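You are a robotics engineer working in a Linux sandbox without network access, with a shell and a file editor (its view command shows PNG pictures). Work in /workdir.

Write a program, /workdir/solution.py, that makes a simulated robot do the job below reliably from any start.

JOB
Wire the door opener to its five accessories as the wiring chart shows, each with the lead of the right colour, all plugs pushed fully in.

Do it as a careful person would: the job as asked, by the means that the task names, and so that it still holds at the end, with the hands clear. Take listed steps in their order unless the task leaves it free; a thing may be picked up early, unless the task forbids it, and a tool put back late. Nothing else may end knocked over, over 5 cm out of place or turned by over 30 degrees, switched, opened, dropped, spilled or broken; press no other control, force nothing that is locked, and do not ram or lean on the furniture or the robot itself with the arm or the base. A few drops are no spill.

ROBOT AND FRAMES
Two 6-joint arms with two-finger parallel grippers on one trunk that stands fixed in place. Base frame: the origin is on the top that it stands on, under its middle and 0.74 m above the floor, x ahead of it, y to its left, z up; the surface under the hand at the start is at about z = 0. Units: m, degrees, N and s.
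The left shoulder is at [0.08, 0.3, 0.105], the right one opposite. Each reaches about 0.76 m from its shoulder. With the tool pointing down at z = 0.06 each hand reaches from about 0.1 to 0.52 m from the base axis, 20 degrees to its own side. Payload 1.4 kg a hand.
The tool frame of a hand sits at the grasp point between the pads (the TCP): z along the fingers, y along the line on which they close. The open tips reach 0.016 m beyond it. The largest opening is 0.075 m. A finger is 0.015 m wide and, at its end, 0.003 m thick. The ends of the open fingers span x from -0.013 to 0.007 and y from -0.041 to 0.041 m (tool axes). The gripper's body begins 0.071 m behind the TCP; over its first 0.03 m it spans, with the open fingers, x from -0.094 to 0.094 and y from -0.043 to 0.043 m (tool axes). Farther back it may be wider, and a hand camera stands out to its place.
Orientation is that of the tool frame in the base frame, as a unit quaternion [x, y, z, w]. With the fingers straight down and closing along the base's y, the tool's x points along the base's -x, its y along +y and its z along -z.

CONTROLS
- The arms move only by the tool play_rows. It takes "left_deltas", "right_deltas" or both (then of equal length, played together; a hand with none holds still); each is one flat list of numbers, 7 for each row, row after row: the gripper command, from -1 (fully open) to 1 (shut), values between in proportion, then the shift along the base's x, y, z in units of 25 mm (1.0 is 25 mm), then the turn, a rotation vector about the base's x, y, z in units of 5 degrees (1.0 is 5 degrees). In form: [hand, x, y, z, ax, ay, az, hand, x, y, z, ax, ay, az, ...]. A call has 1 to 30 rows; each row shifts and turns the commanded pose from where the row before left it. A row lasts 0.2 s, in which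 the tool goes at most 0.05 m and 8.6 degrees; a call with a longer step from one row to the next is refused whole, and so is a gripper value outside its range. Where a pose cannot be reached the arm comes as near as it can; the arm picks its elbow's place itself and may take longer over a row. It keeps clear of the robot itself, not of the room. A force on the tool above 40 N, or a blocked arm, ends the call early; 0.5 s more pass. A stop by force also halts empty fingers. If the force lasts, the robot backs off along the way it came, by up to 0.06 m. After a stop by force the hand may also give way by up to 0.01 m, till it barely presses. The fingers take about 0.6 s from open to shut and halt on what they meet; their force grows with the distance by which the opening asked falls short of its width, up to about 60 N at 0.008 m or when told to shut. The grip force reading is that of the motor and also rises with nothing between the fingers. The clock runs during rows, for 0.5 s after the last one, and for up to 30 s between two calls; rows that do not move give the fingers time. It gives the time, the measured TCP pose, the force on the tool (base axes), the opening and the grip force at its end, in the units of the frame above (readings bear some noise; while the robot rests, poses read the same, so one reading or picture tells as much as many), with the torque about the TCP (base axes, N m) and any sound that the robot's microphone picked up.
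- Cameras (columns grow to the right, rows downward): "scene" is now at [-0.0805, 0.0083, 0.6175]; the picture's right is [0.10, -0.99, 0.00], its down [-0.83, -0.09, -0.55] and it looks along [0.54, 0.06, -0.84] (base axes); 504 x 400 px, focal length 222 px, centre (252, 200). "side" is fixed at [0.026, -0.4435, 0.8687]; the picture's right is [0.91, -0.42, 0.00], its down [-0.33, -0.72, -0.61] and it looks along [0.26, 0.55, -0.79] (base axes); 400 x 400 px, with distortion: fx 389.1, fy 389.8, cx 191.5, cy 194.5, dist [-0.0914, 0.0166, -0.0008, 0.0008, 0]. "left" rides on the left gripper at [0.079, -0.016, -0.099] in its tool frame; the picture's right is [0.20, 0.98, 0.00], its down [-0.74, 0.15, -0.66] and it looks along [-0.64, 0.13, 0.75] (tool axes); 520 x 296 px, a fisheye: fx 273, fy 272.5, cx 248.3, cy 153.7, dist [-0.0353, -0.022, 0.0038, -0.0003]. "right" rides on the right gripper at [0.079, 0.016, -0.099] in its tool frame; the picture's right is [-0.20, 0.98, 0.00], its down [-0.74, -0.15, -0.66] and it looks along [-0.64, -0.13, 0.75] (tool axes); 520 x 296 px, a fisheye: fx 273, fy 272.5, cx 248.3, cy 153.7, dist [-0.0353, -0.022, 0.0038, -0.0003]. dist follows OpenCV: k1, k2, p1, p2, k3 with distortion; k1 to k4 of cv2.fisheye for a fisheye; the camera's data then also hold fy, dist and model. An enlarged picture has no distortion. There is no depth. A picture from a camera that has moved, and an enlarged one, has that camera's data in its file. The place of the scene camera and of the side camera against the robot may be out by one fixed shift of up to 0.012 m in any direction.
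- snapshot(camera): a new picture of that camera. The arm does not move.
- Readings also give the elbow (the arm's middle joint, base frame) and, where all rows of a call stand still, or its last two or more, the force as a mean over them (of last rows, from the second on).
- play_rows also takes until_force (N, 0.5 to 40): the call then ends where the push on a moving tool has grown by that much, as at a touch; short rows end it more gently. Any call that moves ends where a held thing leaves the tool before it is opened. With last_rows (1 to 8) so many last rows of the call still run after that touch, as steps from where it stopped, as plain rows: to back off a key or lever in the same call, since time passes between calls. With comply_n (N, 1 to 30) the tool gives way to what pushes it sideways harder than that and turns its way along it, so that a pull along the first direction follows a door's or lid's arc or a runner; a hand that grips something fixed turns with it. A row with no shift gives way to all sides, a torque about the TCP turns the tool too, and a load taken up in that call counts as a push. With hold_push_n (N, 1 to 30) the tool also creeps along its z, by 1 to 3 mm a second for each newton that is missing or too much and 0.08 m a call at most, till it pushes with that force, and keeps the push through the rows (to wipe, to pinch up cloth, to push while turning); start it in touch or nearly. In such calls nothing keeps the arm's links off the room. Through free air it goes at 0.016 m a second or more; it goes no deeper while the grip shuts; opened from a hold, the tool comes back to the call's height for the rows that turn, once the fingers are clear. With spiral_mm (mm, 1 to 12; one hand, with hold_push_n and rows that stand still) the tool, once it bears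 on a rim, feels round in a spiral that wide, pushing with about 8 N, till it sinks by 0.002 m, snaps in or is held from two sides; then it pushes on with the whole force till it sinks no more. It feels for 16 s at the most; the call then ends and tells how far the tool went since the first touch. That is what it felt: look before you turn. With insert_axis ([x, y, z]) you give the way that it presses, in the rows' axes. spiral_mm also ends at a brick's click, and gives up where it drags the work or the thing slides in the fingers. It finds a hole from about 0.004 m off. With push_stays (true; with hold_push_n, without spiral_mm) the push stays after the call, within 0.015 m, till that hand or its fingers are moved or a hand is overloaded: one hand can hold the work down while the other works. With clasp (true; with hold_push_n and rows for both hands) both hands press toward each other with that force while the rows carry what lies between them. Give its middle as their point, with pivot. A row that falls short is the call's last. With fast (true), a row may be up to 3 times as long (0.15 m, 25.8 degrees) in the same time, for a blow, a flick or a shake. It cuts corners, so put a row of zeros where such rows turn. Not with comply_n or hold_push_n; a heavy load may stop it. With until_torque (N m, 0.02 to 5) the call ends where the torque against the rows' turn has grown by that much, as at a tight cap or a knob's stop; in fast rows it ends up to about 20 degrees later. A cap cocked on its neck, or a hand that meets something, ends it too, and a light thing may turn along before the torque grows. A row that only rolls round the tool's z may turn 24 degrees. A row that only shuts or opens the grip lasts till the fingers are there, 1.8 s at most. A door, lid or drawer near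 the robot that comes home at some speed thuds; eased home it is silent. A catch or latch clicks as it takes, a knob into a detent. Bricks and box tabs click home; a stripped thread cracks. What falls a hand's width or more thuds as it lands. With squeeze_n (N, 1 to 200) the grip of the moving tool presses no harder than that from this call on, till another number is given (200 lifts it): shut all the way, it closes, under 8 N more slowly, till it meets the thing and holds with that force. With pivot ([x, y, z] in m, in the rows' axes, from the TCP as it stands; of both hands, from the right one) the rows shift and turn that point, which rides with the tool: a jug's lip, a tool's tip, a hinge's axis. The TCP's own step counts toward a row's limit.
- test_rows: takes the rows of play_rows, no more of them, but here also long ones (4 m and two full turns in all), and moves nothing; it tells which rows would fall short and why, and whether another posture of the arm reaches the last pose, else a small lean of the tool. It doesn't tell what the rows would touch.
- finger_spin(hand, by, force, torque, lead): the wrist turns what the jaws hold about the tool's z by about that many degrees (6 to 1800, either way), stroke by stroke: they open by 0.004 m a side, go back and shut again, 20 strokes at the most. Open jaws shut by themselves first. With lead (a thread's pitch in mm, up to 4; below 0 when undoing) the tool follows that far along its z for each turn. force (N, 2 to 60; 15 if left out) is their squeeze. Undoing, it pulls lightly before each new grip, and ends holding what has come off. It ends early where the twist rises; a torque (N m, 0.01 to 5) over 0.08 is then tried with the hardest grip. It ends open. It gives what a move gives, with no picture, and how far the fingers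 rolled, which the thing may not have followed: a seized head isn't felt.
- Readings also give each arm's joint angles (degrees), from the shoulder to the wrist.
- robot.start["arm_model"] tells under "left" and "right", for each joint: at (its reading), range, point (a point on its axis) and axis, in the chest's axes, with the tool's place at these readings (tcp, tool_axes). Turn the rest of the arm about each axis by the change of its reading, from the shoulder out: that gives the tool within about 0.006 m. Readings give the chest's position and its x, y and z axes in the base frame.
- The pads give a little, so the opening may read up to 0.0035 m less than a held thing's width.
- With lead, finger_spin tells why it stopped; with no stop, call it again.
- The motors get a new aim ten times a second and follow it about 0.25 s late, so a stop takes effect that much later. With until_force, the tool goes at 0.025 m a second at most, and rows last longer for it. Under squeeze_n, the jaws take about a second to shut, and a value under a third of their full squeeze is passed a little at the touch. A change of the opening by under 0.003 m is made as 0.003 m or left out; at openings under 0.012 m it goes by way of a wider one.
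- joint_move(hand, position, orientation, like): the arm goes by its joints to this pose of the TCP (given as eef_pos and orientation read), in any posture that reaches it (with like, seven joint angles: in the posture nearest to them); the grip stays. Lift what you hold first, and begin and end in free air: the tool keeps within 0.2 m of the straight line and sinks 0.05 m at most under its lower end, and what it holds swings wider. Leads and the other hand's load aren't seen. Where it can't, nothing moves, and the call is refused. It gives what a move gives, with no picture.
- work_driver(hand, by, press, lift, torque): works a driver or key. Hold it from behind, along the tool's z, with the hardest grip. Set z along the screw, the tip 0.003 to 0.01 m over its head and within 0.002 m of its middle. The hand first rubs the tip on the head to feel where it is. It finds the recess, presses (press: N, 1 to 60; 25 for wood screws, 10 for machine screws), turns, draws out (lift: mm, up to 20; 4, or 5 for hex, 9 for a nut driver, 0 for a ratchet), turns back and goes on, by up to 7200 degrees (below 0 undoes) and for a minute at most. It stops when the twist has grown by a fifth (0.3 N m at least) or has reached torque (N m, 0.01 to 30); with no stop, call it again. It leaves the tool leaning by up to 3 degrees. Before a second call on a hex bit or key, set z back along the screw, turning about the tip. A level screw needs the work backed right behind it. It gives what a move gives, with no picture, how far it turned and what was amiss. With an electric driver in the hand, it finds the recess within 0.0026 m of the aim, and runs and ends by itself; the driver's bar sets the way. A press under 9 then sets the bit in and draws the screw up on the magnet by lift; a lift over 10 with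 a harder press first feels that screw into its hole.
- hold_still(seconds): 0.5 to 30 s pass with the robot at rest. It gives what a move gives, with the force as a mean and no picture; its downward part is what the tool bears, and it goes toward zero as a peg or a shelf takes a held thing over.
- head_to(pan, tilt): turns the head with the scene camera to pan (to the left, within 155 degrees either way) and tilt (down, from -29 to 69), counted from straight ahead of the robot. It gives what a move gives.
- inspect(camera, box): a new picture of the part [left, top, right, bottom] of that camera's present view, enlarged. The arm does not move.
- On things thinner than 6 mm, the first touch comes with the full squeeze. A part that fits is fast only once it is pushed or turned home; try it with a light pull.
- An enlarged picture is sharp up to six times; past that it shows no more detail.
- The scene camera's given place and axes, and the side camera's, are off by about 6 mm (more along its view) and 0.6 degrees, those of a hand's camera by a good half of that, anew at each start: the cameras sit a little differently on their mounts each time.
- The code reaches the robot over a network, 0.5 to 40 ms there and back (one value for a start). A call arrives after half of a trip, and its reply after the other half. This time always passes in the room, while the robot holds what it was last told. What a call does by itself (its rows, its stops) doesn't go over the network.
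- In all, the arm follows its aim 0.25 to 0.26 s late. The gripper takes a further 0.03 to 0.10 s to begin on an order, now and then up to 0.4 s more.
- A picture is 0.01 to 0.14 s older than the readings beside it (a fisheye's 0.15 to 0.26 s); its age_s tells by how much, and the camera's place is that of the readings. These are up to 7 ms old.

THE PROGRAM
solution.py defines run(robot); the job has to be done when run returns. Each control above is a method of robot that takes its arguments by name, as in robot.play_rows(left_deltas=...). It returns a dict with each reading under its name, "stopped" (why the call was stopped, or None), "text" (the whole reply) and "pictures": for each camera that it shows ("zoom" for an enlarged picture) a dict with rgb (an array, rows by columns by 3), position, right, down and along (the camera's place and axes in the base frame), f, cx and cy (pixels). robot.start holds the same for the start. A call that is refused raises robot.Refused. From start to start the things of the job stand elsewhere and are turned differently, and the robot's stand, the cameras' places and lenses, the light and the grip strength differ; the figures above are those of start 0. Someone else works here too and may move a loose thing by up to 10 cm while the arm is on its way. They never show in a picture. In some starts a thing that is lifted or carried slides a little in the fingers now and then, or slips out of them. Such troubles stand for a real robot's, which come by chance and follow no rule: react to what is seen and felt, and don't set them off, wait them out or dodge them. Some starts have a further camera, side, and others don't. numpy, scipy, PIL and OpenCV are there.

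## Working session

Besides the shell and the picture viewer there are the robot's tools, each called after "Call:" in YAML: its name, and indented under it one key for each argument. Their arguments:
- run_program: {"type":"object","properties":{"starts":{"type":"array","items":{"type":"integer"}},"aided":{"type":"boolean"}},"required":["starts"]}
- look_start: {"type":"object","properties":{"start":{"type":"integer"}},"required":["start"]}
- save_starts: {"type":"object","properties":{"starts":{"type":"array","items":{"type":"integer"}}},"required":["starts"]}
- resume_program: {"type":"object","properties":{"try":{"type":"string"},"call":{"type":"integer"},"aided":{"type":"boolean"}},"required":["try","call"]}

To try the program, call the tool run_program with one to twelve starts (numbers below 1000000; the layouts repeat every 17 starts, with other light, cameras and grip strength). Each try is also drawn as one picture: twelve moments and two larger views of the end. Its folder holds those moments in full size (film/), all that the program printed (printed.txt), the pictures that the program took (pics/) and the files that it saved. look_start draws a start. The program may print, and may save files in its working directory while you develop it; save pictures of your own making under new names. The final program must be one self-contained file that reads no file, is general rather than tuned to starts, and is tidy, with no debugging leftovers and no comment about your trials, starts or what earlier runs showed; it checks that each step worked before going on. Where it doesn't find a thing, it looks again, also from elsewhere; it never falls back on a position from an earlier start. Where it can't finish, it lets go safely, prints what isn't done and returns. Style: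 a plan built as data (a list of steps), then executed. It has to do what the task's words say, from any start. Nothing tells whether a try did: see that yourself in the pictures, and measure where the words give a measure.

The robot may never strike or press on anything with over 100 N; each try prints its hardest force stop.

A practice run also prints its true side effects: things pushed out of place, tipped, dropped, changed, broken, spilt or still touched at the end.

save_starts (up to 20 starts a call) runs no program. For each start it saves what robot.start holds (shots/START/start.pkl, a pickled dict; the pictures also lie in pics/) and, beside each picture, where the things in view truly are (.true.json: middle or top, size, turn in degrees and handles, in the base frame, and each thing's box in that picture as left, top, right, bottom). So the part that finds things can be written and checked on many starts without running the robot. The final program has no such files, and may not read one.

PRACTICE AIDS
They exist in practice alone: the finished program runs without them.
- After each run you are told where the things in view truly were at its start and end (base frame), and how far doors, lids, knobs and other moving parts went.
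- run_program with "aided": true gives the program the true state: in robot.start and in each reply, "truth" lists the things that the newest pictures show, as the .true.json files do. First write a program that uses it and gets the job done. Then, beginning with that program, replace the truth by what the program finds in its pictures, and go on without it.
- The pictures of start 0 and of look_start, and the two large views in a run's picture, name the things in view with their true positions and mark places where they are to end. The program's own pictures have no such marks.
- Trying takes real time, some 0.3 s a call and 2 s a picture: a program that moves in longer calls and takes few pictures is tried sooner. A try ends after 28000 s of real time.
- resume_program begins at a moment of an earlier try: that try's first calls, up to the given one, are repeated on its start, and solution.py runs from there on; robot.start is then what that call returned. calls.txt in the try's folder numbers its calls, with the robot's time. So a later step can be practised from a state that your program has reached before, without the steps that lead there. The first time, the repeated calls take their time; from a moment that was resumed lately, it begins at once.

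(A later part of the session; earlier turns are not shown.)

```bash
cd /workdir && sed -n 520,800p src/f_job.py; cat src/z_dev.py
```

```text
        self.bench = Bench(robot)
        self.hands = Hands(robot, self.bench)
        self.seated = set()         # sockets in which a plug has snapped home
        self.order = []
        self.up_to_date = False     # whether the head has looked since the hands last worked
        self.awkward = None         # where a plug lay that could not be taken

    def survey(self):
        self.bench.search(self.bench.read_chart, "a readable wiring chart")
        self.bench.search(self.bench.find_sockets, "all the sockets")
        note(self.bench.chart, *[x for n, p in self.bench.sockets.items() for x in (n, p * 1000)])  #DBG

    def look_over(self, leads):
        """Bring the picture of the table up to date; look from elsewhere if one of these leads doesn't show."""
        def attempt():
            if not self.up_to_date:
                self.bench.scan()
                self.seated -= self.bench.empty
            self.up_to_date = all(self.bench.accounted(lead) for lead in leads)
            return self.up_to_date

        for arm in self.hands.arms:
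            self.hands.park(arm)
        with contextlib.suppress(Trouble):
            self.bench.search(attempt, "every plug")

    def done(self, lead):
        return len(self.seated & set(lead.sockets))

    def loose_ends(self, lead):
        """The lead's plugs on the table, each with its socket: the left plug goes to the left one."""
        bench = self.bench
        plugs = bench.loose[lead.colour]
        sockets = [name for name in lead.sockets if name not in bench.standing | self.seated]
        if len(plugs) == 1:
            sockets.sort(key=lambda name: distance(bench.sockets[name], plugs[0].centre))
        ends = []
        for index, (plug, name) in enumerate(zip(plugs, sockets)):
            left = name == lead.sockets[0]
            other = lead.sockets[int(left)]
            mate = plugs[1 - index].centre if len(plugs) == len(sockets) == 2 else bench.seat(other)
            ends.append(End(lead, plug, name, 1 if left else -1, mate, other))
        return ends

    # ------------------------------------------------ keeping the plugs free

    def choose_order(self):
        """The order of the leads in which the fewest plugs have to be moved out of the way."""
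        bench = self.bench
        todo = [lead for lead in bench.leads if self.done(lead) < 2]

        def cost(first, later):
            buried = sum(bench.under_arch([first], end.plug.centre, ARCH_MARGIN) for end in self.loose_ends(later))
            crowded = sum(bench.gap_to([later], end.plug.centre) < 0.013 for end in self.loose_ends(first))
            fenced = sum(bench.under_arch([first], bench.seat(name), 0) for name in later.sockets)
            return buried + 0.4 * crowded + 0.6 * fenced

        costs = {pair: cost(*pair) for pair in itertools.permutations(todo, 2)}
        self.order = min(itertools.permutations(todo),
                         key=lambda order: sum(costs[pair] for pair in itertools.combinations(order, 2)))
        note("order", *[lead.colour for lead in self.order], float(sum(costs[pair] for pair in itertools.combinations(self.order, 2))))  #DBG

    def arches_before(self, lead):
        """The other leads that will hang from their sockets by the time this one is plugged in."""
        later = self.order[self.order.index(lead):]
        return [other for other in self.bench.leads if other not in later]

    def strain(self, end, points, other):
        """How ill a plug at these points goes with its lead's other end being at `other`: dragged, or crossed."""
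        return over(distance(points, other) - SLACK) + over(0.04 - end.side * (points - other)[..., 1])

    def covered(self, end):
        """Whether another cable is in the way of gripping this plug."""
        bench, (centre, axes) = self.bench, end.plug
        others = [lead for lead in bench.leads if lead is not end.lead]
        hanging = [lead for lead in others if self.done(lead) == 2]
        body = centre + np.outer([-0.012, -0.006, 0.0], axes[:, 0])
        return (bench.under_arch(hanging, centre, -0.005) or bench.gap_to(hanging, body).min() < 0.015
                or bench.gap_to(others, body).min() < 0.002
                or self.awkward is not None and distance(self.awkward, centre) < 0.015)

    def best_move(self, end):
        """The best way to lay this plug somewhere free and handy: (gain, arm, grasp, place), or None."""
        bench, hands = self.bench, self.hands
        places = PLACES + [end.plug]
        points = np.array([place.centre for place in places])
        forward = np.array([place.axes[:, 0] for place in places])
        footprint = points[:, None] + forward[:, None] * np.array([[0.022], [0], [-0.02], [-0.04]])
        others = [lead for lead in bench.leads if lead is not end.lead]
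        handiness = (0.4 * distance(points, bench.seat(end.socket)) + self.strain(end, points, bench.seat(end.mate_socket))
                     + 3 * self.strain(end, points, end.mate + [0, 0.02 * end.side, 0]))
        costs = (handiness + 0.3 * distance(points, end.plug.centre) + 0.03 * np.abs(forward[:, 1])
                 + 5 * over(0.028 - bench.gap_to(others, footprint).min(1))
                 + bench.under_arch(self.arches_before(end.lead), points, ARCH_MARGIN + 0.012))
        ways = [(arm, grasp) for grasp in SHIFTING for arm in hands.nearest(end.plug.centre)
                if hands.can_take(arm, end.plug, grasp)]
        for index in np.argsort(costs[:-1])[:800 * bool(ways)]:
            place = places[index]
            if bench.on_open_table(place.centre, 0.065) and hands.server(place, end.socket):
                for arm, grasp in ways:
                    if hands.can_take(arm, place, grasp):
                        return handiness[-1] - handiness[index], arm, grasp, place
        return None

    def shift(self, ends):
        """Move one of these plugs to a better place: by itself if it can be gripped, or else by its cable."""
        moves = [(self.best_move(end), end) for end in ends if not self.covered(end)]
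        move, end = max(((move, end) for move, end in moves if move), key=lambda m: m[0][0], default=(None, ends[0]))
        if move is None:
            return self.draw_clear(end)
        gain, arm, grasp, place = move
        note("-- shift", end.lead.colour, end.plug.centre * 1000, arm.side, np.degrees(np.array(grasp[:2])), place.centre * 1000, np.degrees(yaw_of(place.axes[:, 0])), gain)  #DBG
        self.up_to_date, self.awkward = False, end.plug.centre
        self.hands.move_plug(arm, end.lead.colour, end.plug, grasp, place)
        self.awkward = None

    def draw_clear(self, end):
        """Draw a plug by its cable from under what covers it, or towards the open middle of the table."""
        bench, hands = self.bench, self.hands
        others = [lead for lead in bench.leads if lead is not end.lead]
        hanging = [lead for lead in others if self.done(lead) == 2]
        spots = bench.trace(end.lead.colour, end.plug)[2:]
        spots.sort(key=lambda spot: 0.1 * distance(spot.centre, end.plug.centre)
                   + over(0.022 - bench.gap_to(others, spot.centre))
                   + 0.03 * bench.under_arch(hanging, spot.centre, 0.015))
        covered = self.covered(end)
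        middle = np.array([0.26, 0.12 * np.sign(end.plug.centre[1]), HALF_WIDTH])
        self.up_to_date, self.awkward = False, None
        for spot, grasp in itertools.product(spots, [grasp for grasp in SHIFTING if not grasp.run_up]):
            way = DRAW * (-spot.axes[:, 0] if covered else unit(middle - end.plug.centre))
            for arm in hands.nearest(spot.centre):
                if all(hands.can_take(arm, Plug(spot.centre + step, spot.axes), grasp) for step in (0, way)):
                    note("-- draw", end.lead.colour, end.plug.centre * 1000, arm.side, np.degrees(np.array(grasp[:2])), spot.centre * 1000, way * 1000)  #DBG
                    return hands.draw_by_cable(arm, spot, grasp, way)
        raise Trouble(f"neither hand gets to the {end.lead.colour} plug or its cable")

    def make_room(self, lead):
        """Move the plugs of the leads still to come from where this one is going to hang."""
        later = self.order[self.order.index(lead) + 1:]
        for _ in range(MOVES):
            self.look_over([])
            buried = [end for other in later for end in self.loose_ends(other)
                      if self.bench.under_arch([lead], end.plug.centre, ARCH_MARGIN)]
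            if not buried:
                return
            self.shift(buried)

    # ------------------------------------------------ plugging in

    def plug_in(self, lead, count):
        """Go on until `count` ends of this lead are home."""
        bench, hands = self.bench, self.hands
        for move in range(MOVES):
            self.look_over([lead])
            if self.done(lead) >= count:
                return
            half_in = sorted(bench.standing & set(lead.sockets) - self.seated)
            ends = self.loose_ends(lead)
            if half_in:
                self.finish(lead, half_in[0])
                continue
            if not ends:
                raise Trouble(f"could not find a loose {lead.colour} plug")

            def drag(end):
                return sum(self.strain(mate, mate.plug.centre, bench.seat(end.socket))
                           for mate in ends if mate is not end)

            end = min(ends, key=lambda e: drag(e) + 0.01 * self.covered(e) + 0.01 * (not hands.server(e.plug, e.socket))
                      + 0.001 * distance(e.mate, bench.seat(e.socket)))
            arm = hands.server(end.plug, end.socket)
            note("-- ends", *[x for e in ends for x in (e.socket, drag(e), bool(self.covered(e)))])  #DBG
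            if drag(end) > 0.03 and move < 3:
                self.shift(ends)
            elif arm is None or self.covered(end) and move < 4:
                self.shift([end])
            else:
                self.connect(arm, end)
        raise Trouble(f"could not lay the {lead.colour} lead ready")

    def connect(self, arm, end):
        hands = self.hands
        note("-- connect", end.lead.colour, end.socket, arm.side)  #DBG
        self.up_to_date = False
        hands.sight(arm, end.socket)
        self.awkward = end.plug.centre
        hands.take(arm, end.lead.colour, end.plug, PLUGGING)
        hands.lift()
        hands.bring_before(end.socket)
        self.awkward, arm.snapped = None, False
        hands.enter(end.socket)
        if not hands.push_home():
            raise Trouble(f"the plug did not snap home in {end.socket}")
        self.seated.add(end.socket)
        hands.let_go(arm)

    def finish(self, lead, name):
        """Push home a plug that was left standing in its socket."""
        hands, bench = self.hands, self.bench
        arm = hands.nearest(bench.sockets[name])[0]
        note("-- finish", name)  #DBG
        self.up_to_date = False
        hands.take(arm, lead.colour, Plug(bench.seat(name) - bench.axes[:, 0] * 0.003, bench.axes), PLUGGING)
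        arm.snapped = False
        if hands.push_home() or hands.sticks():
            self.seated.add(name)
        hands.let_go(arm)

    # ------------------------------------------------ the plan

    def preparation(self):
        steps = [(f"get the {arm.side} arm ready", self.hands.ready, (arm,)) for arm in self.hands.arms]
        return steps + [("read the chart and find the sockets", self.survey, ())]

    def wiring(self):
        """The steps for all the leads that are not yet in at both ends."""
        self.look_over(self.bench.leads)
        self.choose_order()
        return [step for lead in self.order for step in (
            (f"make room for the {lead.colour} lead", self.make_room, (lead,)),
            (f"plug in one end of the {lead.colour} lead", self.plug_in, (lead, 1)),
            (f"plug in the other end of the {lead.colour} lead", self.plug_in, (lead, 2)))]

    def left_to_do(self):
        return [f"the {lead.colour} lead is not plugged into {name}"
                for lead in self.bench.leads for name in lead.sockets if name not in self.seated]


def execute(job, plan):
    """Carry out the steps; one that fails is tried again. Gives those that did not work out."""
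    failed = []
    for title, action, arguments in plan:
        for _ in range(ATTEMPTS):
            note("==", title, REC.time)  #DBG
            try:
                action(*arguments)
                break
            except Trouble as trouble:
                reason = trouble
                note("TROUBLE", trouble); print("trouble:", int(REC.time), trouble)  #DBG
                job.hands.recover()
        else:
            failed.append(f"could not {title}: {reason}")
    return failed


def run(robot):
    job = Job(robot)
    failed = execute(job, job.preparation())
    if not failed:
        for _ in range(ROUNDS):
            plan = []
            with contextlib.suppress(Trouble):
                plan = job.wiring()
            failed = execute(job, plan)
    job.hands.recover()
    for line in failed + job.left_to_do():
        print("Not done:", line)

import pickle, time
NOTES = []
VIEWS = []
def note(*a):
    NOTES.append(' '.join(np.array2string(x, precision=1, suppress_small=True, floatmode='fixed') if isinstance(x, np.ndarray) else ('%.2f' % x if isinstance(x, (float, np.floating)) else str(x)) for x in a))
def keep(view, tag='', **extra):
    note('  [view %d] %s' % (len(VIEWS), tag))
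    VIEWS.append(dict(tag=tag, jpg=cv2.imencode('.jpg', np.uint8(view.image[:, :, ::-1]), [cv2.IMWRITE_JPEG_QUALITY, 97])[1], state={k: v for k, v in view.__dict__.items() if k != 'image'}, extra=extra))
def truth(colour):
    T=[t for t in REC.last.get('truth',[]) if t['name']==colour+' plug' and t['centre'][2]>0.03]
    return ' '.join('%d,%d,%d/%d/%d'%(*np.round(np.array(t['centre'])*1000),t['yaw']+90,t['tilt']-90) for t in T)
class Recorder:
    def __init__(self, robot):
        self.last = robot.start; self.time = 0.0
        self.robot, self.calls, self.start, self.Refused = robot, [], robot.start, robot.Refused
    def __getattr__(self, name):
        def call(**k):
            r = getattr(self.robot, name)(**k)
            self.calls.append((name, k, {a: b for a, b in r.items() if a != 'pictures'}))
            self.last = r; self.time = r.get('time', self.time)
            if 'sound' in r.get('text', '') or 'heard' in r.get('text', ''):
                note('   SOUND', [l for l in r['text'].split('\n') if 'sound' in l or 'heard' in l])
            return r
        return call
_run = run
def run(robot):
    rec = Recorder(robot)
    global REC
    REC = rec
    try:
        _run(rec)
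    except Exception:
        import traceback
        note(traceback.format_exc()); print(traceback.format_exc()[-600:])
    finally:
        open('notes.txt', 'w').write('\n'.join(NOTES) + '\n')
        pickle.dump((robot.start, rec.calls, VIEWS), open('log.pkl', 'wb'))
```

```bash
cd /workdir && cat src/c_vision.py src/e_bench.py
```

```text
# ---------------------------------------------------------------- plugs in pictures

HUES = {"red": 2.0, "orange": 22.0, "yellow": 46.0, "purple": 266.0}
PALEST = {"red": 0.13, "orange": 0.24, "yellow": 0.3, "purple": 0.1}     # saturation in a highlight
SHEEN = 0.00017                                                # of a plug's rim, lost in the table's reflection
HALF_LENGTH, HALF_WIDTH, ROUNDING = 0.0143, 0.0075, 0.0011     # the plug's body
PIN, BOOT = 0.010, 0.0115                                      # lengths before and behind it
BOOT_RADII = (0.0044, 0.0028)
TIP = HALF_LENGTH + PIN
CORNERS = np.array([[x, y, z] for x in (-1, 1) for y in (-1, 1) for z in (-1, 1)]) * (
    np.array([HALF_LENGTH, HALF_WIDTH, HALF_WIDTH]) - ROUNDING)


def ramp(x, low, high):
    return np.clip((x - low) / (high - low), 0, 1)


def hsv(image, tint):
    """Hue, saturation and value of a picture, with the light's tint taken out."""
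    return cv2.split(cv2.cvtColor(np.float32(image / tint), cv2.COLOR_RGB2HSV))


def hue_distance(hue, colour):
    return np.abs((hue - HUES[colour] + 180) % 360 - 180)


def hue_likeness(planes, colour):
    """How much pixels, given as hue, saturation and value, look like a coloured lead."""
    off, saturation = hue_distance(planes[0], colour), planes[1]
    if colour == "purple":
        return np.float32(ramp(off, 28, 18) * ramp(saturation, 0.2, 0.38))
    return np.float32(ramp(off, 12, 8) * ramp(saturation, 0.42, 0.62))


def colour_map(view, colour, tint, scale):
    """How much each pixel looks like a lead of this colour; scale is in pixels a metre."""
    planes = hsv(cv2.GaussianBlur(view.image, (0, 0), 0.7), tint)
    if colour != "white":
        return hue_likeness(planes, colour)
    _, saturation, value = planes
    shrink = max(1.0, scale / 400)
    small = cv2.resize(value, None, fx=1 / shrink, fy=1 / shrink, interpolation=cv2.INTER_AREA)
    width = int(0.035 * scale / shrink) | 1
    ground = cv2.medianBlur(np.uint8(np.clip(small, 0, 255)), 2 * width + 1)
    ground = cv2.resize(np.float32(ground), value.shape[::-1]) + 1
    return np.float32(ramp(value / ground, 1.06, 1.24) * ramp(saturation, 0.3, 0.2))


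def plug_outline(view, centre, axes, count):
    """Points on the plug's outline as this camera sees it, in the plug's frame, with outward normals."""
    eye = axes.T @ (view.position - centre)
    hull = cv2.convexHull(np.float32(view.project(centre + CORNERS @ axes.T)), returnPoints=False).ravel()
    points, normals = [], []
    for a, b in zip(CORNERS[hull], CORNERS[np.roll(hull, -1)]):
        normal = unit(np.cross(a - eye, b - eye))
        normal *= np.sign(normal @ a)
        steps = int(count * np.linalg.norm(b - a) / 0.012) + 1
        for t in (np.arange(steps) + 0.5) / steps:
            points.append(a + (b - a) * t + normal * (ROUNDING - SHEEN))
            normals.append(normal)
    return np.array(points), np.array(normals)


def edge_offsets(view, points, normals, reach, rate):
    """Search across a predicted edge. rate(inner, outer) scores the colours either side of a place.

    Gives the pixels, the image normals, the offsets along them and the edges' strengths."""
    uv = view.project(points)
    across = unit(view.project(points + normals * 1e-4) - uv)
    along = across[:, ::-1] * [1, -1]
    steps = np.arange(-reach - 4, reach + 4.1, 0.5)
    lines = uv[:, None] + across[:, None] * steps[:, None]
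    profile = sum(sample(view.image, lines + along[:, None] * k) for k in (-1.5, 0, 1.5)) / 3
    slope = np.linalg.norm(profile[:, 11:-5] - profile[:, 5:-11], axis=-1)
    steps = steps[8:-8]
    score = slope * rate(profile[:, :-16], profile[:, 16:], lines[:, :-16], lines[:, 16:])
    best = np.argmax(score * np.exp(-0.5 * (steps / (reach + 1)) ** 2), axis=1)
    rows = np.arange(len(uv))
    near = np.exp(-0.5 * ((steps - steps[best][:, None]) / 2.0) ** 2)
    weight = near * np.maximum(slope - 0.5 * slope[rows, best][:, None], 1e-6)
    offsets = (weight * steps).sum(1) / weight.sum(1)
    return uv, across, offsets, score[rows, best] * view.inside(uv, 4)


def robust_step(view, points, motions, across, offsets, weight, width, prior, drift):
    """The mix of these motions that best brings an outline onto its edges, and what is left over."""
    jacobian = ((view.project(points + motions * 1e-5) - view.project(points)) / 1e-5 * across).sum(-1).T
    residual, sigma = offsets, max(width / 5, 0.7)
    for slack in (3, 3, 1, 1, 1, 1):
        w = weight / (1 + (residual / (sigma * slack)) ** 2) ** 2 / sigma ** 2
        step = np.linalg.solve(jacobian.T @ (jacobian * w[:, None]) + prior, jacobian.T @ (offsets * w) - prior @ drift)
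        residual = offsets - jacobian @ step
    return step, residual


def fit_plug(view, centre, axes, rate, spread, reach, hidden=None):
    """Refine a plug's pose on its outline. spread: prior shifts and turns along its own axes.

    Gives the centre, the axes and the share of the outline that was matched."""
    scale, prior, drift = view.pixels_per_m(centre), np.diag(np.array(spread) ** -2.0), np.zeros(6)
    for width in np.geomspace(max(reach * scale, 4), 4, 7):
        local, normals = plug_outline(view, centre, axes, 7)
        points = centre + local @ axes.T
        uv, across, offsets, strength = edge_offsets(view, points, normals @ axes.T, round(width), rate)
        seen = np.ones(len(uv), bool) if hidden is None else ~hidden(points)
        weight = ramp(strength, 4, 16) * seen
        motions = np.concatenate([np.broadcast_to(axes.T[:, None], (3,) + points.shape),
                                  np.cross(axes.T[:, None], points - centre)])
        step, residual = robust_step(view, points, motions, across, offsets, weight, width, prior, drift)
        centre, axes, drift = centre + axes @ step[:3], axes @ rot(step[3:]), drift + step
    matched = (np.abs(residual) < max(1.5, 0.0003 * scale)) & (weight > 0.3)
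    view.marks = getattr(view, "marks", []) + [(uv + across * offsets[:, None], matched, seen)]  #DBG
    return centre, axes, matched.sum() / max(seen.sum(), 1)


def close_up_likeness(view, colour, tint):
    """A colour map for the hand camera, to which a plug may be shaded or pale with highlights."""
    hue, saturation, value = hsv(cv2.GaussianBlur(view.image, (0, 0), 0.7), tint)
    if colour == "white":
        return np.float32(ramp(saturation, 0.45, 0.3) * ramp(value, 40, 60))
    widest = 28 if colour == "purple" else 12 + 14 * ramp(saturation, 0.6, 0.3)
    vivid = ramp(saturation - PALEST[colour], 0, 0.13)
    return np.float32(ramp(hue_distance(hue, colour), widest, 0.66 * widest) * vivid)


def plug_rate(colour, likeness):
    """Scores an edge by whether the plug's colour ends at it."""
    def rate(_inner, _outer, inner_at, outer_at):
        return sample(likeness, inner_at) * (1.0 if colour == "white" else 1.02 - sample(likeness, outer_at))
    return rate


def plug_parts(centre, axes):
    """The plug's body, boot and pin as convex solids."""
    turn = np.linspace(0, 2 * np.pi, 8, endpoint=False)
    circle = np.c_[np.zeros(8), np.cos(turn), np.sin(turn)]
    forward = np.array([1.0, 0, 0])
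    parts = [CORNERS * 1.08,
             np.r_[circle * BOOT_RADII[0] - forward * HALF_LENGTH,
                   circle * BOOT_RADII[1] - forward * (HALF_LENGTH + BOOT)],
             np.r_[circle * 0.0027 + forward * HALF_LENGTH, circle * 0.0027 + forward * (TIP + 0.003)]]
    return [centre + part @ axes.T for part in parts]


def plug_score(view, likeness, centre, axes, shifts):
    """Best match of a plug of this pose with a colour map over small pixel shifts: (score, shift)."""
    scale = view.pixels_per_m(centre)
    shrink = max(1.0, scale / 1100)
    half = int(0.036 * scale / shrink)
    origin = view.project(centre)
    masks = []
    for part in plug_parts(centre, axes):
        polygon = cv2.convexHull(np.float32(view.project(part)))[:, 0]
        mask = np.zeros((2 * half + 1,) * 2, np.uint8)
        cv2.fillConvexPoly(mask, np.int32(((polygon - origin) / shrink + half) * 16), 1, shift=4)
        masks.append(mask > 0)
    body, boot, pin = masks[0], masks[1] & ~masks[0], masks[2] & ~masks[0]
    grow = cv2.getStructuringElement(cv2.MORPH_ELLIPSE, (int(0.007 * scale / shrink) | 1,) * 2)
    rim = (cv2.dilate(np.uint8(body | boot), grow) > 0) & ~(body | boot)
    template = np.float32((body + 1.5 * boot - 1.0 * pin) / (body.sum() + 1.5 * boot.sum()) - 0.7 * rim / rim.sum())
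    slack = int(shifts * scale / shrink) + 1
    grid = np.stack(np.meshgrid(*[np.arange(-half - slack, half + slack + 1)] * 2), -1)
    at = origin + grid * shrink
    scores = cv2.matchTemplate(sample(likeness, at) * view.inside(at), template, cv2.TM_CCORR)
    _, best, _, place = cv2.minMaxLoc(scores)
    return best, (np.array(place) - slack) * shrink


def find_plugs(view, likeness, scale, accept):
    """Plugs lying on the table: (score, centre, axes), best first. accept(point) limits the search."""
    level = UP * HALF_WIDTH
    depth = cv2.distanceTransform(np.uint8(likeness > 0.45), cv2.DIST_L2, 5)
    depth = cv2.GaussianBlur(depth, (0, 0), 0.0015 * scale)
    found = []
    for _ in range(10):
        _, thickness, _, place = cv2.minMaxLoc(depth)
        if thickness < 0.003 * scale:
            break
        cv2.circle(depth, place, int(0.014 * scale), 0, -1)
        if view.rays(place)[2] > -0.15:
            continue
        point = view.hit(np.array(place), level)
        if not accept(point) or any(np.linalg.norm(point - f[1]) < 0.014 for f in found):
            continue
        tried = [(plug_score(view, likeness, point, rot(UP * yaw), 0.009), yaw)
                 for yaw in deg(np.arange(-180, 180, 12))]
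        (score, shift), yaw = max(tried, key=lambda t: t[0][0])
        point = view.hit(view.project(point) + shift, level)
        if score > 0.45 and accept(point):
            found.append((score, point, rot(UP * yaw)))
    found.sort(key=lambda f: -f[0])
    return [f for i, f in enumerate(found) if all(np.linalg.norm(f[1] - g[1]) > 0.014 for g in found[:i])]


def search_plug(view, centre, axes, likeness, reach):
    """The plug-shaped outline of the right colour that lies near this pose: (score, centre, axes)."""
    blurred = cv2.GaussianBlur(np.log(view.image + 20), (0, 0), 0.0006 * view.pixels_per_m(centre))
    slopes = np.dstack(np.gradient(blurred, axis=(1, 0))) * 0.001 * view.pixels_per_m(centre)
    inside = np.array([[x, y, HALF_WIDTH] for x in (-0.01, 0, 0.01) for y in (-0.004, 0.004)])
    steps = np.arange(-reach, reach + 1e-6, 0.0015)
    places = centre + np.array(list(itertools.product(steps, steps, (-0.005, 0, 0.005))))
    best = (0.0, centre, axes)
    for turn in deg(np.arange(-24, 25, 6)):
        turned = rot(UP * turn) @ axes
        local, normals = (part @ turned.T for part in plug_outline(view, centre, turned, 2))
        across = unit(view.project(centre + local + normals * 1e-4) - view.project(centre + local))
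        slope = sample(slopes, view.project(places[:, None] + local))
        normal = np.linalg.norm(slope[..., :3] * across[:, :1] + slope[..., 3:] * across[:, 1:], axis=-1)
        edges = ramp(normal, 0.01, 0.09) * (normal / (np.linalg.norm(slope, axis=-1) + 1e-6)) ** 4
        scores = edges.mean(1) * ramp(sample(likeness, view.project(places[:, None] + inside @ turned.T)).mean(1), 0, 0.7)
        if scores.max() > best[0]:
            best = (scores.max(), places[scores.argmax()], turned)
    return best


# ---------------------------------------------------------------- sockets and fingers in pictures

RING_RADIUS, HOLE_RADIUS = 0.00807, 0.0033


def find_rings(view, origin, axes, across, up, hidden=None, pixel=0.0007):
    """Socket rings on the plane through origin (axes: into it, leftward, up): (score, point), best first."""
    flat, points = flatten(view, origin, axes, across, up, pixel)
    flat, uv = flat.mean(2), view.project(points)
    shown = np.float32(view.inside(uv) if hidden is None else view.inside(uv) & ~hidden(points))
    best = np.zeros_like(flat)
    for scale in (0.86, 1.0, 1.16):
        half = int(RING_RADIUS * scale / pixel)
        radius = np.hypot(*np.mgrid[-half:half + 1, -half:half + 1]) * pixel / scale
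        disc = np.float32(radius < 0.007) / (radius < 0.007).sum()
        pattern = np.float32(ramp(radius, 0.0028, 0.0044))
        share = cv2.filter2D(shown, -1, disc)
        f, ff, p, pp, fp = (cv2.filter2D(shown * image, -1, disc * kernel) / (share + 1e-6) for image, kernel in
                            ((flat, 1), (flat ** 2, 1), (1, pattern), (1, pattern ** 2), (flat, pattern)))
        match = (fp - f * p) / ((np.sqrt(np.abs(ff - f * f)) + 2) * (np.sqrt(np.abs(pp - p * p)) + 0.002))
        best = np.maximum(best, match * (share > 0.45))
    peaks = (best > 0.78) & (best == cv2.dilate(best, np.ones((15, 15))))
    return sorted(zip(best[peaks], points[peaks]), key=lambda f: -f[0])


def fit_ring(view, centre, axes, spread, reach, hidden=None):
    """Refine a socket on its ring's rim. spread: prior shift across and along the line of sight, and tilt.

    Gives the centre, the axes and the share of the rim that was matched."""
    turn = np.linspace(0, 2 * np.pi, 72, endpoint=False)
    circle = np.c_[np.zeros(72), np.cos(turn), np.sin(turn)]
    sight = unit(centre - view.position)
    prior = np.eye(5) / spread[2] ** 2
    prior[:3, :3] = (np.eye(3) - np.outer(sight, sight)) / spread[0] ** 2 + np.outer(sight, sight) / spread[1] ** 2
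    scale, drift = view.pixels_per_m(centre), np.zeros(5)

    def rate(inner, outer, *_):
        return ramp(inner.min(-1) / (outer.min(-1) + 1), 1.0, 1.15)

    for width in np.geomspace(max(reach * scale, 4), 4, 5):
        normals = circle @ axes.T
        points = centre + normals * RING_RADIUS
        uv, across, offsets, strength = edge_offsets(view, points, normals, round(width), rate)
        seen = np.ones(len(uv), bool) if hidden is None else ~hidden(points)
        weight = ramp(strength, 3, 12) * seen
        motions = np.concatenate([np.broadcast_to(np.eye(3)[:, None], (3,) + points.shape),
                                  np.cross(axes.T[1:, None], points - centre)])
        step, residual = robust_step(view, points, motions, across, offsets, weight, width, prior, drift)
        centre, axes, drift = centre + step[:3], axes @ rot([0, *step[3:]]), drift + step
    matched = (np.abs(residual) < max(1.5, 0.0003 * scale)) & (weight > 0.1)
    view.marks = getattr(view, "marks", []) + [(uv + across * offsets[:, None], matched, seen)]  #DBG
    return centre, axes, matched.mean()


def find_fingertips(view, expected, direction):
    """The point midway between the two fingertips, which stand dark against the table, or None."""
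    value = cv2.GaussianBlur(view.image.max(2), (0, 0), 1.0)
    dark = value < (np.percentile(value, 10) + np.percentile(value, 60)) / 2
    _, labels = cv2.connectedComponents(cv2.morphologyEx(np.uint8(dark), cv2.MORPH_OPEN, np.ones((3, 3))))
    pixels, rays = np.argwhere(labels)[:, ::-1], []
    for tip in expected:
        root = pixels[np.argmin(np.linalg.norm(pixels - view.project(tip - 0.03 * direction), axis=1))]
        finger = np.argwhere(labels == labels[root[1], root[0]])[:, ::-1]
        along = finger @ unit(view.project(tip) - view.project(tip - 0.01 * direction))
        rays.append(view.rays(finger[along > along.max() - 0.0006 * view.pixels_per_m(tip)].mean(0)))
    ends = np.linalg.lstsq(np.c_[-rays[0], rays[1]], expected[1] - expected[0], rcond=None)[0][:, None] * rays
    middle = view.position + ends.mean(0)
    skew = np.linalg.norm(ends[1] - ends[0] - expected[1] + expected[0])
    return middle if skew < 0.0012 and np.linalg.norm(middle - expected.mean(0)) < 0.016 else None


# ---------------------------------------------------------------- the bench, by the head camera

SOCKET_HEIGHT = 0.045
SEAT = HALF_LENGTH + 0.001              # how far a seated plug's centre stands out of its socket
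CABLE_LENGTH = 0.32
LYING, HANGING = 0.004, 0.036           # the height of a loose cable, and of one plugged in at both ends
HEAD_POSES = [(0, 50), (20, 56), (-20, 56), (0, 42)]
DEVICE_TILES, TABLE_TILES, NEAR_TILES = ([np.array([x, y, 0.0]) for y in (0.42, 0.14, -0.14, -0.42)]
                                         for x in (0.34, 0.295, 0.1))
MAP_CORNER, MAP_PIXEL = np.array([0.0, -0.6, 0.0]), 0.002
MAP_GRID = MAP_CORNER + np.dstack(np.meshgrid(np.arange(260), np.arange(600), [0])) * MAP_PIXEL

Lead = collections.namedtuple("Lead", "colour sockets")     # the left socket comes first
Plug = collections.namedtuple("Plug", "centre axes")


def on_map(image, points):
    return sample(image, (points - MAP_CORNER)[..., :2] / MAP_PIXEL)


def distinct(found, apart):
    """The best of (score, point, ...) findings that lie together."""
    found = sorted(found, key=lambda f: -f[0])
    return [f for i, f in enumerate(found) if all(distance(f[1], g[1]) > apart for g in found[:i])]


class Bench:
    """The chart, the row of devices with their sockets, and the leads on the table before them."""

    def __init__(self, robot):
        self.robot = robot
        self.head_poses = itertools.cycle(HEAD_POSES)
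        self.whole = self.tint = self.origin = self.axes = self.span = None
        self.chart, self.leads, self.sockets = [], [], {}
        self.loose = {}                             # colour: its plugs on the table, from left to right
        self.gaps = {}                              # colour: a map of the distance to that lead
        self.standing, self.empty = set(), set()    # sockets that show their plug, or their bare ring

    def turn_head(self):
        """Look from the next of the head's poses."""
        pan, tilt = next(self.head_poses)
        self.robot.head_to(pan=pan, tilt=tilt)
        self.whole = View(self.robot.snapshot(camera="scene")["pictures"]["scene"])
        table = np.array(list(itertools.product(np.linspace(0.15, 0.38, 20), np.linspace(-0.25, 0.25, 30), [0])))
        tint = np.median(sample(self.whole.image, self.whole.project(table)), 0)
        self.tint = tint / tint.mean()

    def look(self, point, half):
        whole = self.whole
        depth = (point - whole.position) @ whole.axes[:, 2]
        reach = whole.size / 2 * np.clip(2 * half * whole.focal[0] / depth / whole.size[0], 1 / 6, 1)
        uv = np.clip(whole.project(point), reach, whole.size - reach)
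        box = [int(round(x)) for x in np.r_[uv - reach, uv + reach]]
        view = View(self.robot.inspect(camera="scene", box=box)["pictures"]["zoom"])
        keep(view, "scene")  #DBG
        return view

    def search(self, attempt, what):
        """Try to find something from each of the head's poses."""
        for _ in HEAD_POSES:
            if self.whole is not None and attempt():
                return
            self.turn_head()
        if not attempt():
            raise Trouble(f"could not find {what}")

    def read_chart(self):
        numbers = chart_numbers(self.whole)
        if numbers is None:
            numbers = chart_numbers(self.look(CHART_FOOT + CHART_AXES[:, 2] * 0.18, 0.45))
        if numbers is not None:
            view = self.look(numbers.mean(0) - CHART_AXES[:, 1] * 0.16, 0.27)
            closer = chart_numbers(view)
            self.chart = read_chart(view, numbers if closer is None else closer, self.tint) or []
        return bool(self.chart)

    def find_sockets(self):
        """Find the opener's ports, numbered from the left, and name the other sockets by their labels."""
        rings = []
        for tile in DEVICE_TILES:
            view = self.look(tile, 0.21)
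            origin = np.array([0.43, tile[1], SOCKET_HEIGHT])
            for score, point in find_rings(view, origin, np.eye(3), (-0.22, 0.22), (-0.09, 0.09)):
                uv = view.project(point)
                off_centre = abs(uv[0] / view.size[0] - 0.5)
                if score > 0.85 and off_centre < 0.42:
                    rings.append((score - 0.1 * off_centre, view.hit(uv, UP * SOCKET_HEIGHT), view))
        rings = distinct(rings, 0.008)
        points = np.array([ring[1] for ring in rings])
        run = evenly_spaced(points, PORTS, (0.036, 0.044))
        if run is None:
            return False
        ports = sorted(points[run], key=lambda p: -p[1])
        self.origin = np.mean(ports, 0) * [1, 1, 0]
        self.axes = rot(UP * (yaw_of(ports[0] - ports[-1]) - np.pi / 2))
        others = [ring for i, ring in enumerate(rings) if i not in run and abs(self.local(ring[1])[0]) < 0.012]
        if len(others) < len(ACCESSORIES):
            return False
        scores = np.array([label_scores(view, point, self.axes) for _, point, view in others])
        chosen, names = linear_sum_assignment(scores, maximize=True)
        if scores[chosen, names].min() < 0.7:
            return False
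        self.sockets = {f"port {n + 1}": point for n, point in enumerate(ports)}
        self.sockets.update({ACCESSORIES[n]: others[i][1] for i, n in zip(chosen, names)})
        along = [self.local(point)[1] for point in self.sockets.values()]
        self.span = (min(along) - 0.047, max(along) + 0.037)
        self.leads = [Lead(colour, tuple(sorted([f"port {port}", accessory], key=lambda n: -self.sockets[n][1])))
                      for port, colour, accessory in self.chart]
        return True

    def local(self, points):
        """Depth behind the devices' faces, place along their row, and height."""
        return (points - self.origin) @ self.axes

    def seat(self, name):
        return self.sockets[name] - self.axes[:, 0] * SEAT

    def on_open_table(self, points, clear=0.005):
        depth, along, _ = np.moveaxis(self.local(points), -1, 0)
        at_devices = (depth > -clear) & (along > self.span[0] - 0.02) & (along < self.span[1] + 0.02)
        return ~at_devices & (np.abs(points[..., 1]) < 0.57) & (points[..., 0] > 0) & (points[..., 0] < 0.52)

    def scan(self):
        """Map the leads, and find which plugs lie loose and which stand in their sockets."""
        views = []
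        for tiles in (TABLE_TILES, NEAR_TILES):
            views += [(self.look(tile, 0.21), tile) for tile in tiles]
            self.empty = {name for name in self.sockets if any(self.shows_ring(view, name) for view, _ in views)}
            for lead in self.leads:
                self.find_lead(lead, views)
            if all(self.accounted(lead) for lead in self.leads):
                break
        note("scan", sorted(self.standing), *[x for c, P in self.loose.items() for x in ["|", c] + [y for p in P for y in (p.centre[:2] * 1000, int(np.degrees(yaw_of(p.axes[:, 0]))))]])  #DBG

    def accounted(self, lead):
        return len(self.loose[lead.colour]) + len(self.standing & set(lead.sockets)) == 2

    def shows_ring(self, view, name):
        socket = self.sockets[name]
        return view.inside(view.project(socket), 20) and any(
            score > 0.85 and distance(point, socket) < 0.01
            for score, point in find_rings(view, socket, self.axes, (-0.02, 0.02), (-0.02, 0.02)))

    def shows_plug(self, view, likeness, name):
        top = [[[x, y + aside, HALF_WIDTH] for x in (-0.006, 0, 0.006) for y in (-0.003, 0.003)]
               for aside in (-0.004, 0, 0.004)]
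        uv = view.project(self.seat(name) + np.array(top) @ self.axes.T)
        return name not in self.empty and view.inside(uv, 12).all() and sample(likeness, uv).mean(1).max() > 0.4

    def find_lead(self, lead, views):
        views = [(view, view.pixels_per_m(tile)) for view, tile in views]
        maps = [colour_map(view, lead.colour, self.tint, scale) for view, scale in views]
        standing = {name for name in lead.sockets
                    if any(self.shows_plug(view, likeness, name) for (view, _), likeness in zip(views, maps))}
        self.standing = self.standing - set(lead.sockets) | standing
        to_seat = np.min([np.ones(MAP_GRID.shape[:2])] + [distance(MAP_GRID, self.seat(n)) for n in standing], 0)
        heights = np.maximum(HANGING if len(standing) == 2 else LYING, SOCKET_HEIGHT * ramp(to_seat, 0.18, 0.07))
        eye = self.whole.position
        behind = eye + (MAP_GRID - eye * [1, 1, 0]) * (eye[2] / (eye[2] - heights))[..., None]
        cable, found = np.zeros(heights.shape, bool), []

        def lies_loose(point):
            raised = point + (eye - point) * SOCKET_HEIGHT / eye[2]
            return self.on_open_table(point) and all(distance(raised, self.seat(name)) > 0.02 for name in standing)

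        for (view, scale), likeness in zip(views, maps):
            uv = view.project(MAP_GRID + heights[..., None] * UP)
            cable |= (sample(likeness, uv) > 0.4) & view.inside(uv)
            if len(standing) < 2:
                found += find_plugs(view, likeness, scale, lies_loose)
        plugs = [Plug(centre, axes) for _, centre, axes in distinct(found, 0.02)[:2 - len(standing)]]
        self.loose[lead.colour] = sorted(plugs, key=lambda plug: -plug.centre[1])
        _, pieces, sizes, _ = cv2.connectedComponentsWithStats(np.uint8(cable & self.on_open_table(behind)))
        bare = ((pieces == 0) | (sizes[pieces, cv2.CC_STAT_AREA] < 8)) & (to_seat > SOCKET_HEIGHT + 0.002)
        self.gaps[lead.colour] = cv2.distanceTransform(np.uint8(bare), cv2.DIST_L2, 5) * MAP_PIXEL

    def gap_to(self, leads, points):
        """How far points are, seen from above, from the nearest of these leads."""
        return np.min([np.ones(points.shape[:-1])] + [on_map(self.gaps[lead.colour], points) for lead in leads], 0)

    def under_arch(self, leads, points, margin):
        """Which points lie within the loops that these leads make once both their ends are plugged in."""
        depth, along, _ = np.moveaxis(self.local(points), -1, 0)
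        inside = np.zeros(depth.shape, bool)
        for lead in leads:
            left, right = (self.local(self.sockets[name])[1] for name in lead.sockets)
            half = (left - right) / 2
            bulge = np.sqrt(over(2 * (CABLE_LENGTH / np.pi) ** 2 - half ** 2))
            out = over(-depth - SEAT - HALF_LENGTH - BOOT) / (bulge + margin)
            inside |= (np.abs(along - right - half) / (half + margin)) ** 2.5 + out ** 2.5 < 1
        return inside

    def trace(self, colour, plug):
        """Poses along the cable behind a loose plug, as far as it can be followed."""
        yaw, point = yaw_of(plug.axes[:, 0]), plug.centre - plug.axes[:, 0] * HALF_LENGTH
        turns, poses = deg(np.arange(-36, 37, 6)), []
        for _ in range(14):
            ways = np.array([heading(yaw + turn) for turn in turns])
            probes = point - ways[:, None] * np.array([[0.008], [0.014], [0.02], [0.026]])
            gaps = on_map(self.gaps[colour], probes).mean(1) + 0.001 * np.abs(turns)
            if gaps.min() > 0.005:
                break
            yaw, point = yaw + turns[gaps.argmin()], point - ways[gaps.argmin()] * 0.01
            poses.append(Plug(point, rot(UP * yaw)))
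        return poses
```

```bash
cd /workdir && cat nv.py sv.py dev.py ed.py mk.sh; ls runs | tail -20; ls runs/019_start0
```

```text
import sys,re
# nv.py RUN t0 t1 [-v]: notes between the steps starting at these times
run=sys.argv[1]; t0,t1=float(sys.argv[2]),float(sys.argv[3]); v='-v' in sys.argv
t=0
for l in open('runs/'+run+'/notes.txt'):
    if l.startswith('=='): t=float(l.split()[-1])
    if t0<=t<=t1:
        if not v and (re.match(r'\s*(shift left|\[view \d+\] scene)',l)): continue
        print(l.rstrip()[:260])
import sys,pickle,re
from mont import *
run=sys.argv[1] if '/' in sys.argv[1] else 'runs/'+sys.argv[1]
st,calls,views=pickle.load(open(run+'/log.pkl','rb'))
sel=[]
for a in sys.argv[2:]:
    if re.fullmatch(r'\d+-\d+',a): x,y=map(int,a.split('-')); sel+=range(x,min(y+1,len(views)))
    elif a.isdigit(): sel.append(int(a))
    else: sel+=[i for i,v in enumerate(views) if a in v['tag']]
ims=[]
for k in sel:
    v=views[k]; i=cv2.imdecode(v['jpg'],1)
    for uv,ok,seen in v['state'].get('marks',[]):
        for p,o,s in zip(uv,ok,seen):
            if s and np.isfinite(p).all(): cv2.circle(i,tuple(np.round(p*8).astype(int)),10,(0,255,0) if o else (255,0,255),-1,cv2.LINE_AA,3)
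    cv2.putText(i,f"{k} {v['tag']}",(5,20),0,0.6,(0,255,255),2); ims.append(i)
cols=min(len(ims),3 if len(ims)<=6 else 4 if len(ims)<=16 else 6)
M=mont(ims,cols); f=min(1,1600/M.shape[1])
cv2.imwrite('v/a.png',cv2.resize(M,None,fx=f,fy=f,interpolation=cv2.INTER_AREA)); print(len(views))
import pickle, numpy as np, cv2, glob, sys
for f in sorted(glob.glob('/workdir/src/[a-w]_*.py')): exec(compile(open(f).read(),f,'exec'))
np.set_printoptions(precision=2,suppress=True,linewidth=200)
def note(*a): pass
def keep(*a,**k): pass
def load(run):
    st,calls,views=pickle.load(open((glob.glob('/workdir/runs/%s'%run) or glob.glob('/workdir/runs/%s*'%run))[0]+'/log.pkl','rb'))
    out=[]
    for v in views:
        V=View.__new__(View); V.__dict__.update(v['state']); V.image=np.float32(cv2.imdecode(v['jpg'],1)[:,:,::-1]); V.tag=v['tag']; V.extra=v['extra']; V.marks=[]; out.append(V)
    return st,calls,out
def sub(path, old, new):
    path='/workdir/src/'+path
    s=open(path).read()
    assert s.count(old)==1, (path, s.count(old), old[:70])
    open(path,'w').write(s.replace(old,new))
def between(path, first, last, new):
    path='/workdir/src/'+path
    s=open(path).read()
    i=s.index(first); j=s.index(last,i) if last else len(s)
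    open(path,'w').write(s[:i]+new+s[j:])
A,B,C,D,E,F,Z='a_geom.py b_arm.py c_vision.py d_text.py e_bench.py f_job.py z_dev.py'.split()
#!/bin/bash
cd /workdir; cat src/[a-w]_*.py "$@" src/z_dev.py > solution.py; python3 -m py_compile solution.py
014_start10
015_start0
015_start1
015_start12
015_start14
015_start2
015_start3
015_start4
015_start5
015_start6
015_start7
015_start8
015_start9
016_start0
017_start0
018_start0
019_start0
019_start1
019_start2
019_start3
calls.txt
film
film.png
log.pkl
notes.txt
pics
printed.txt
solution.py
```

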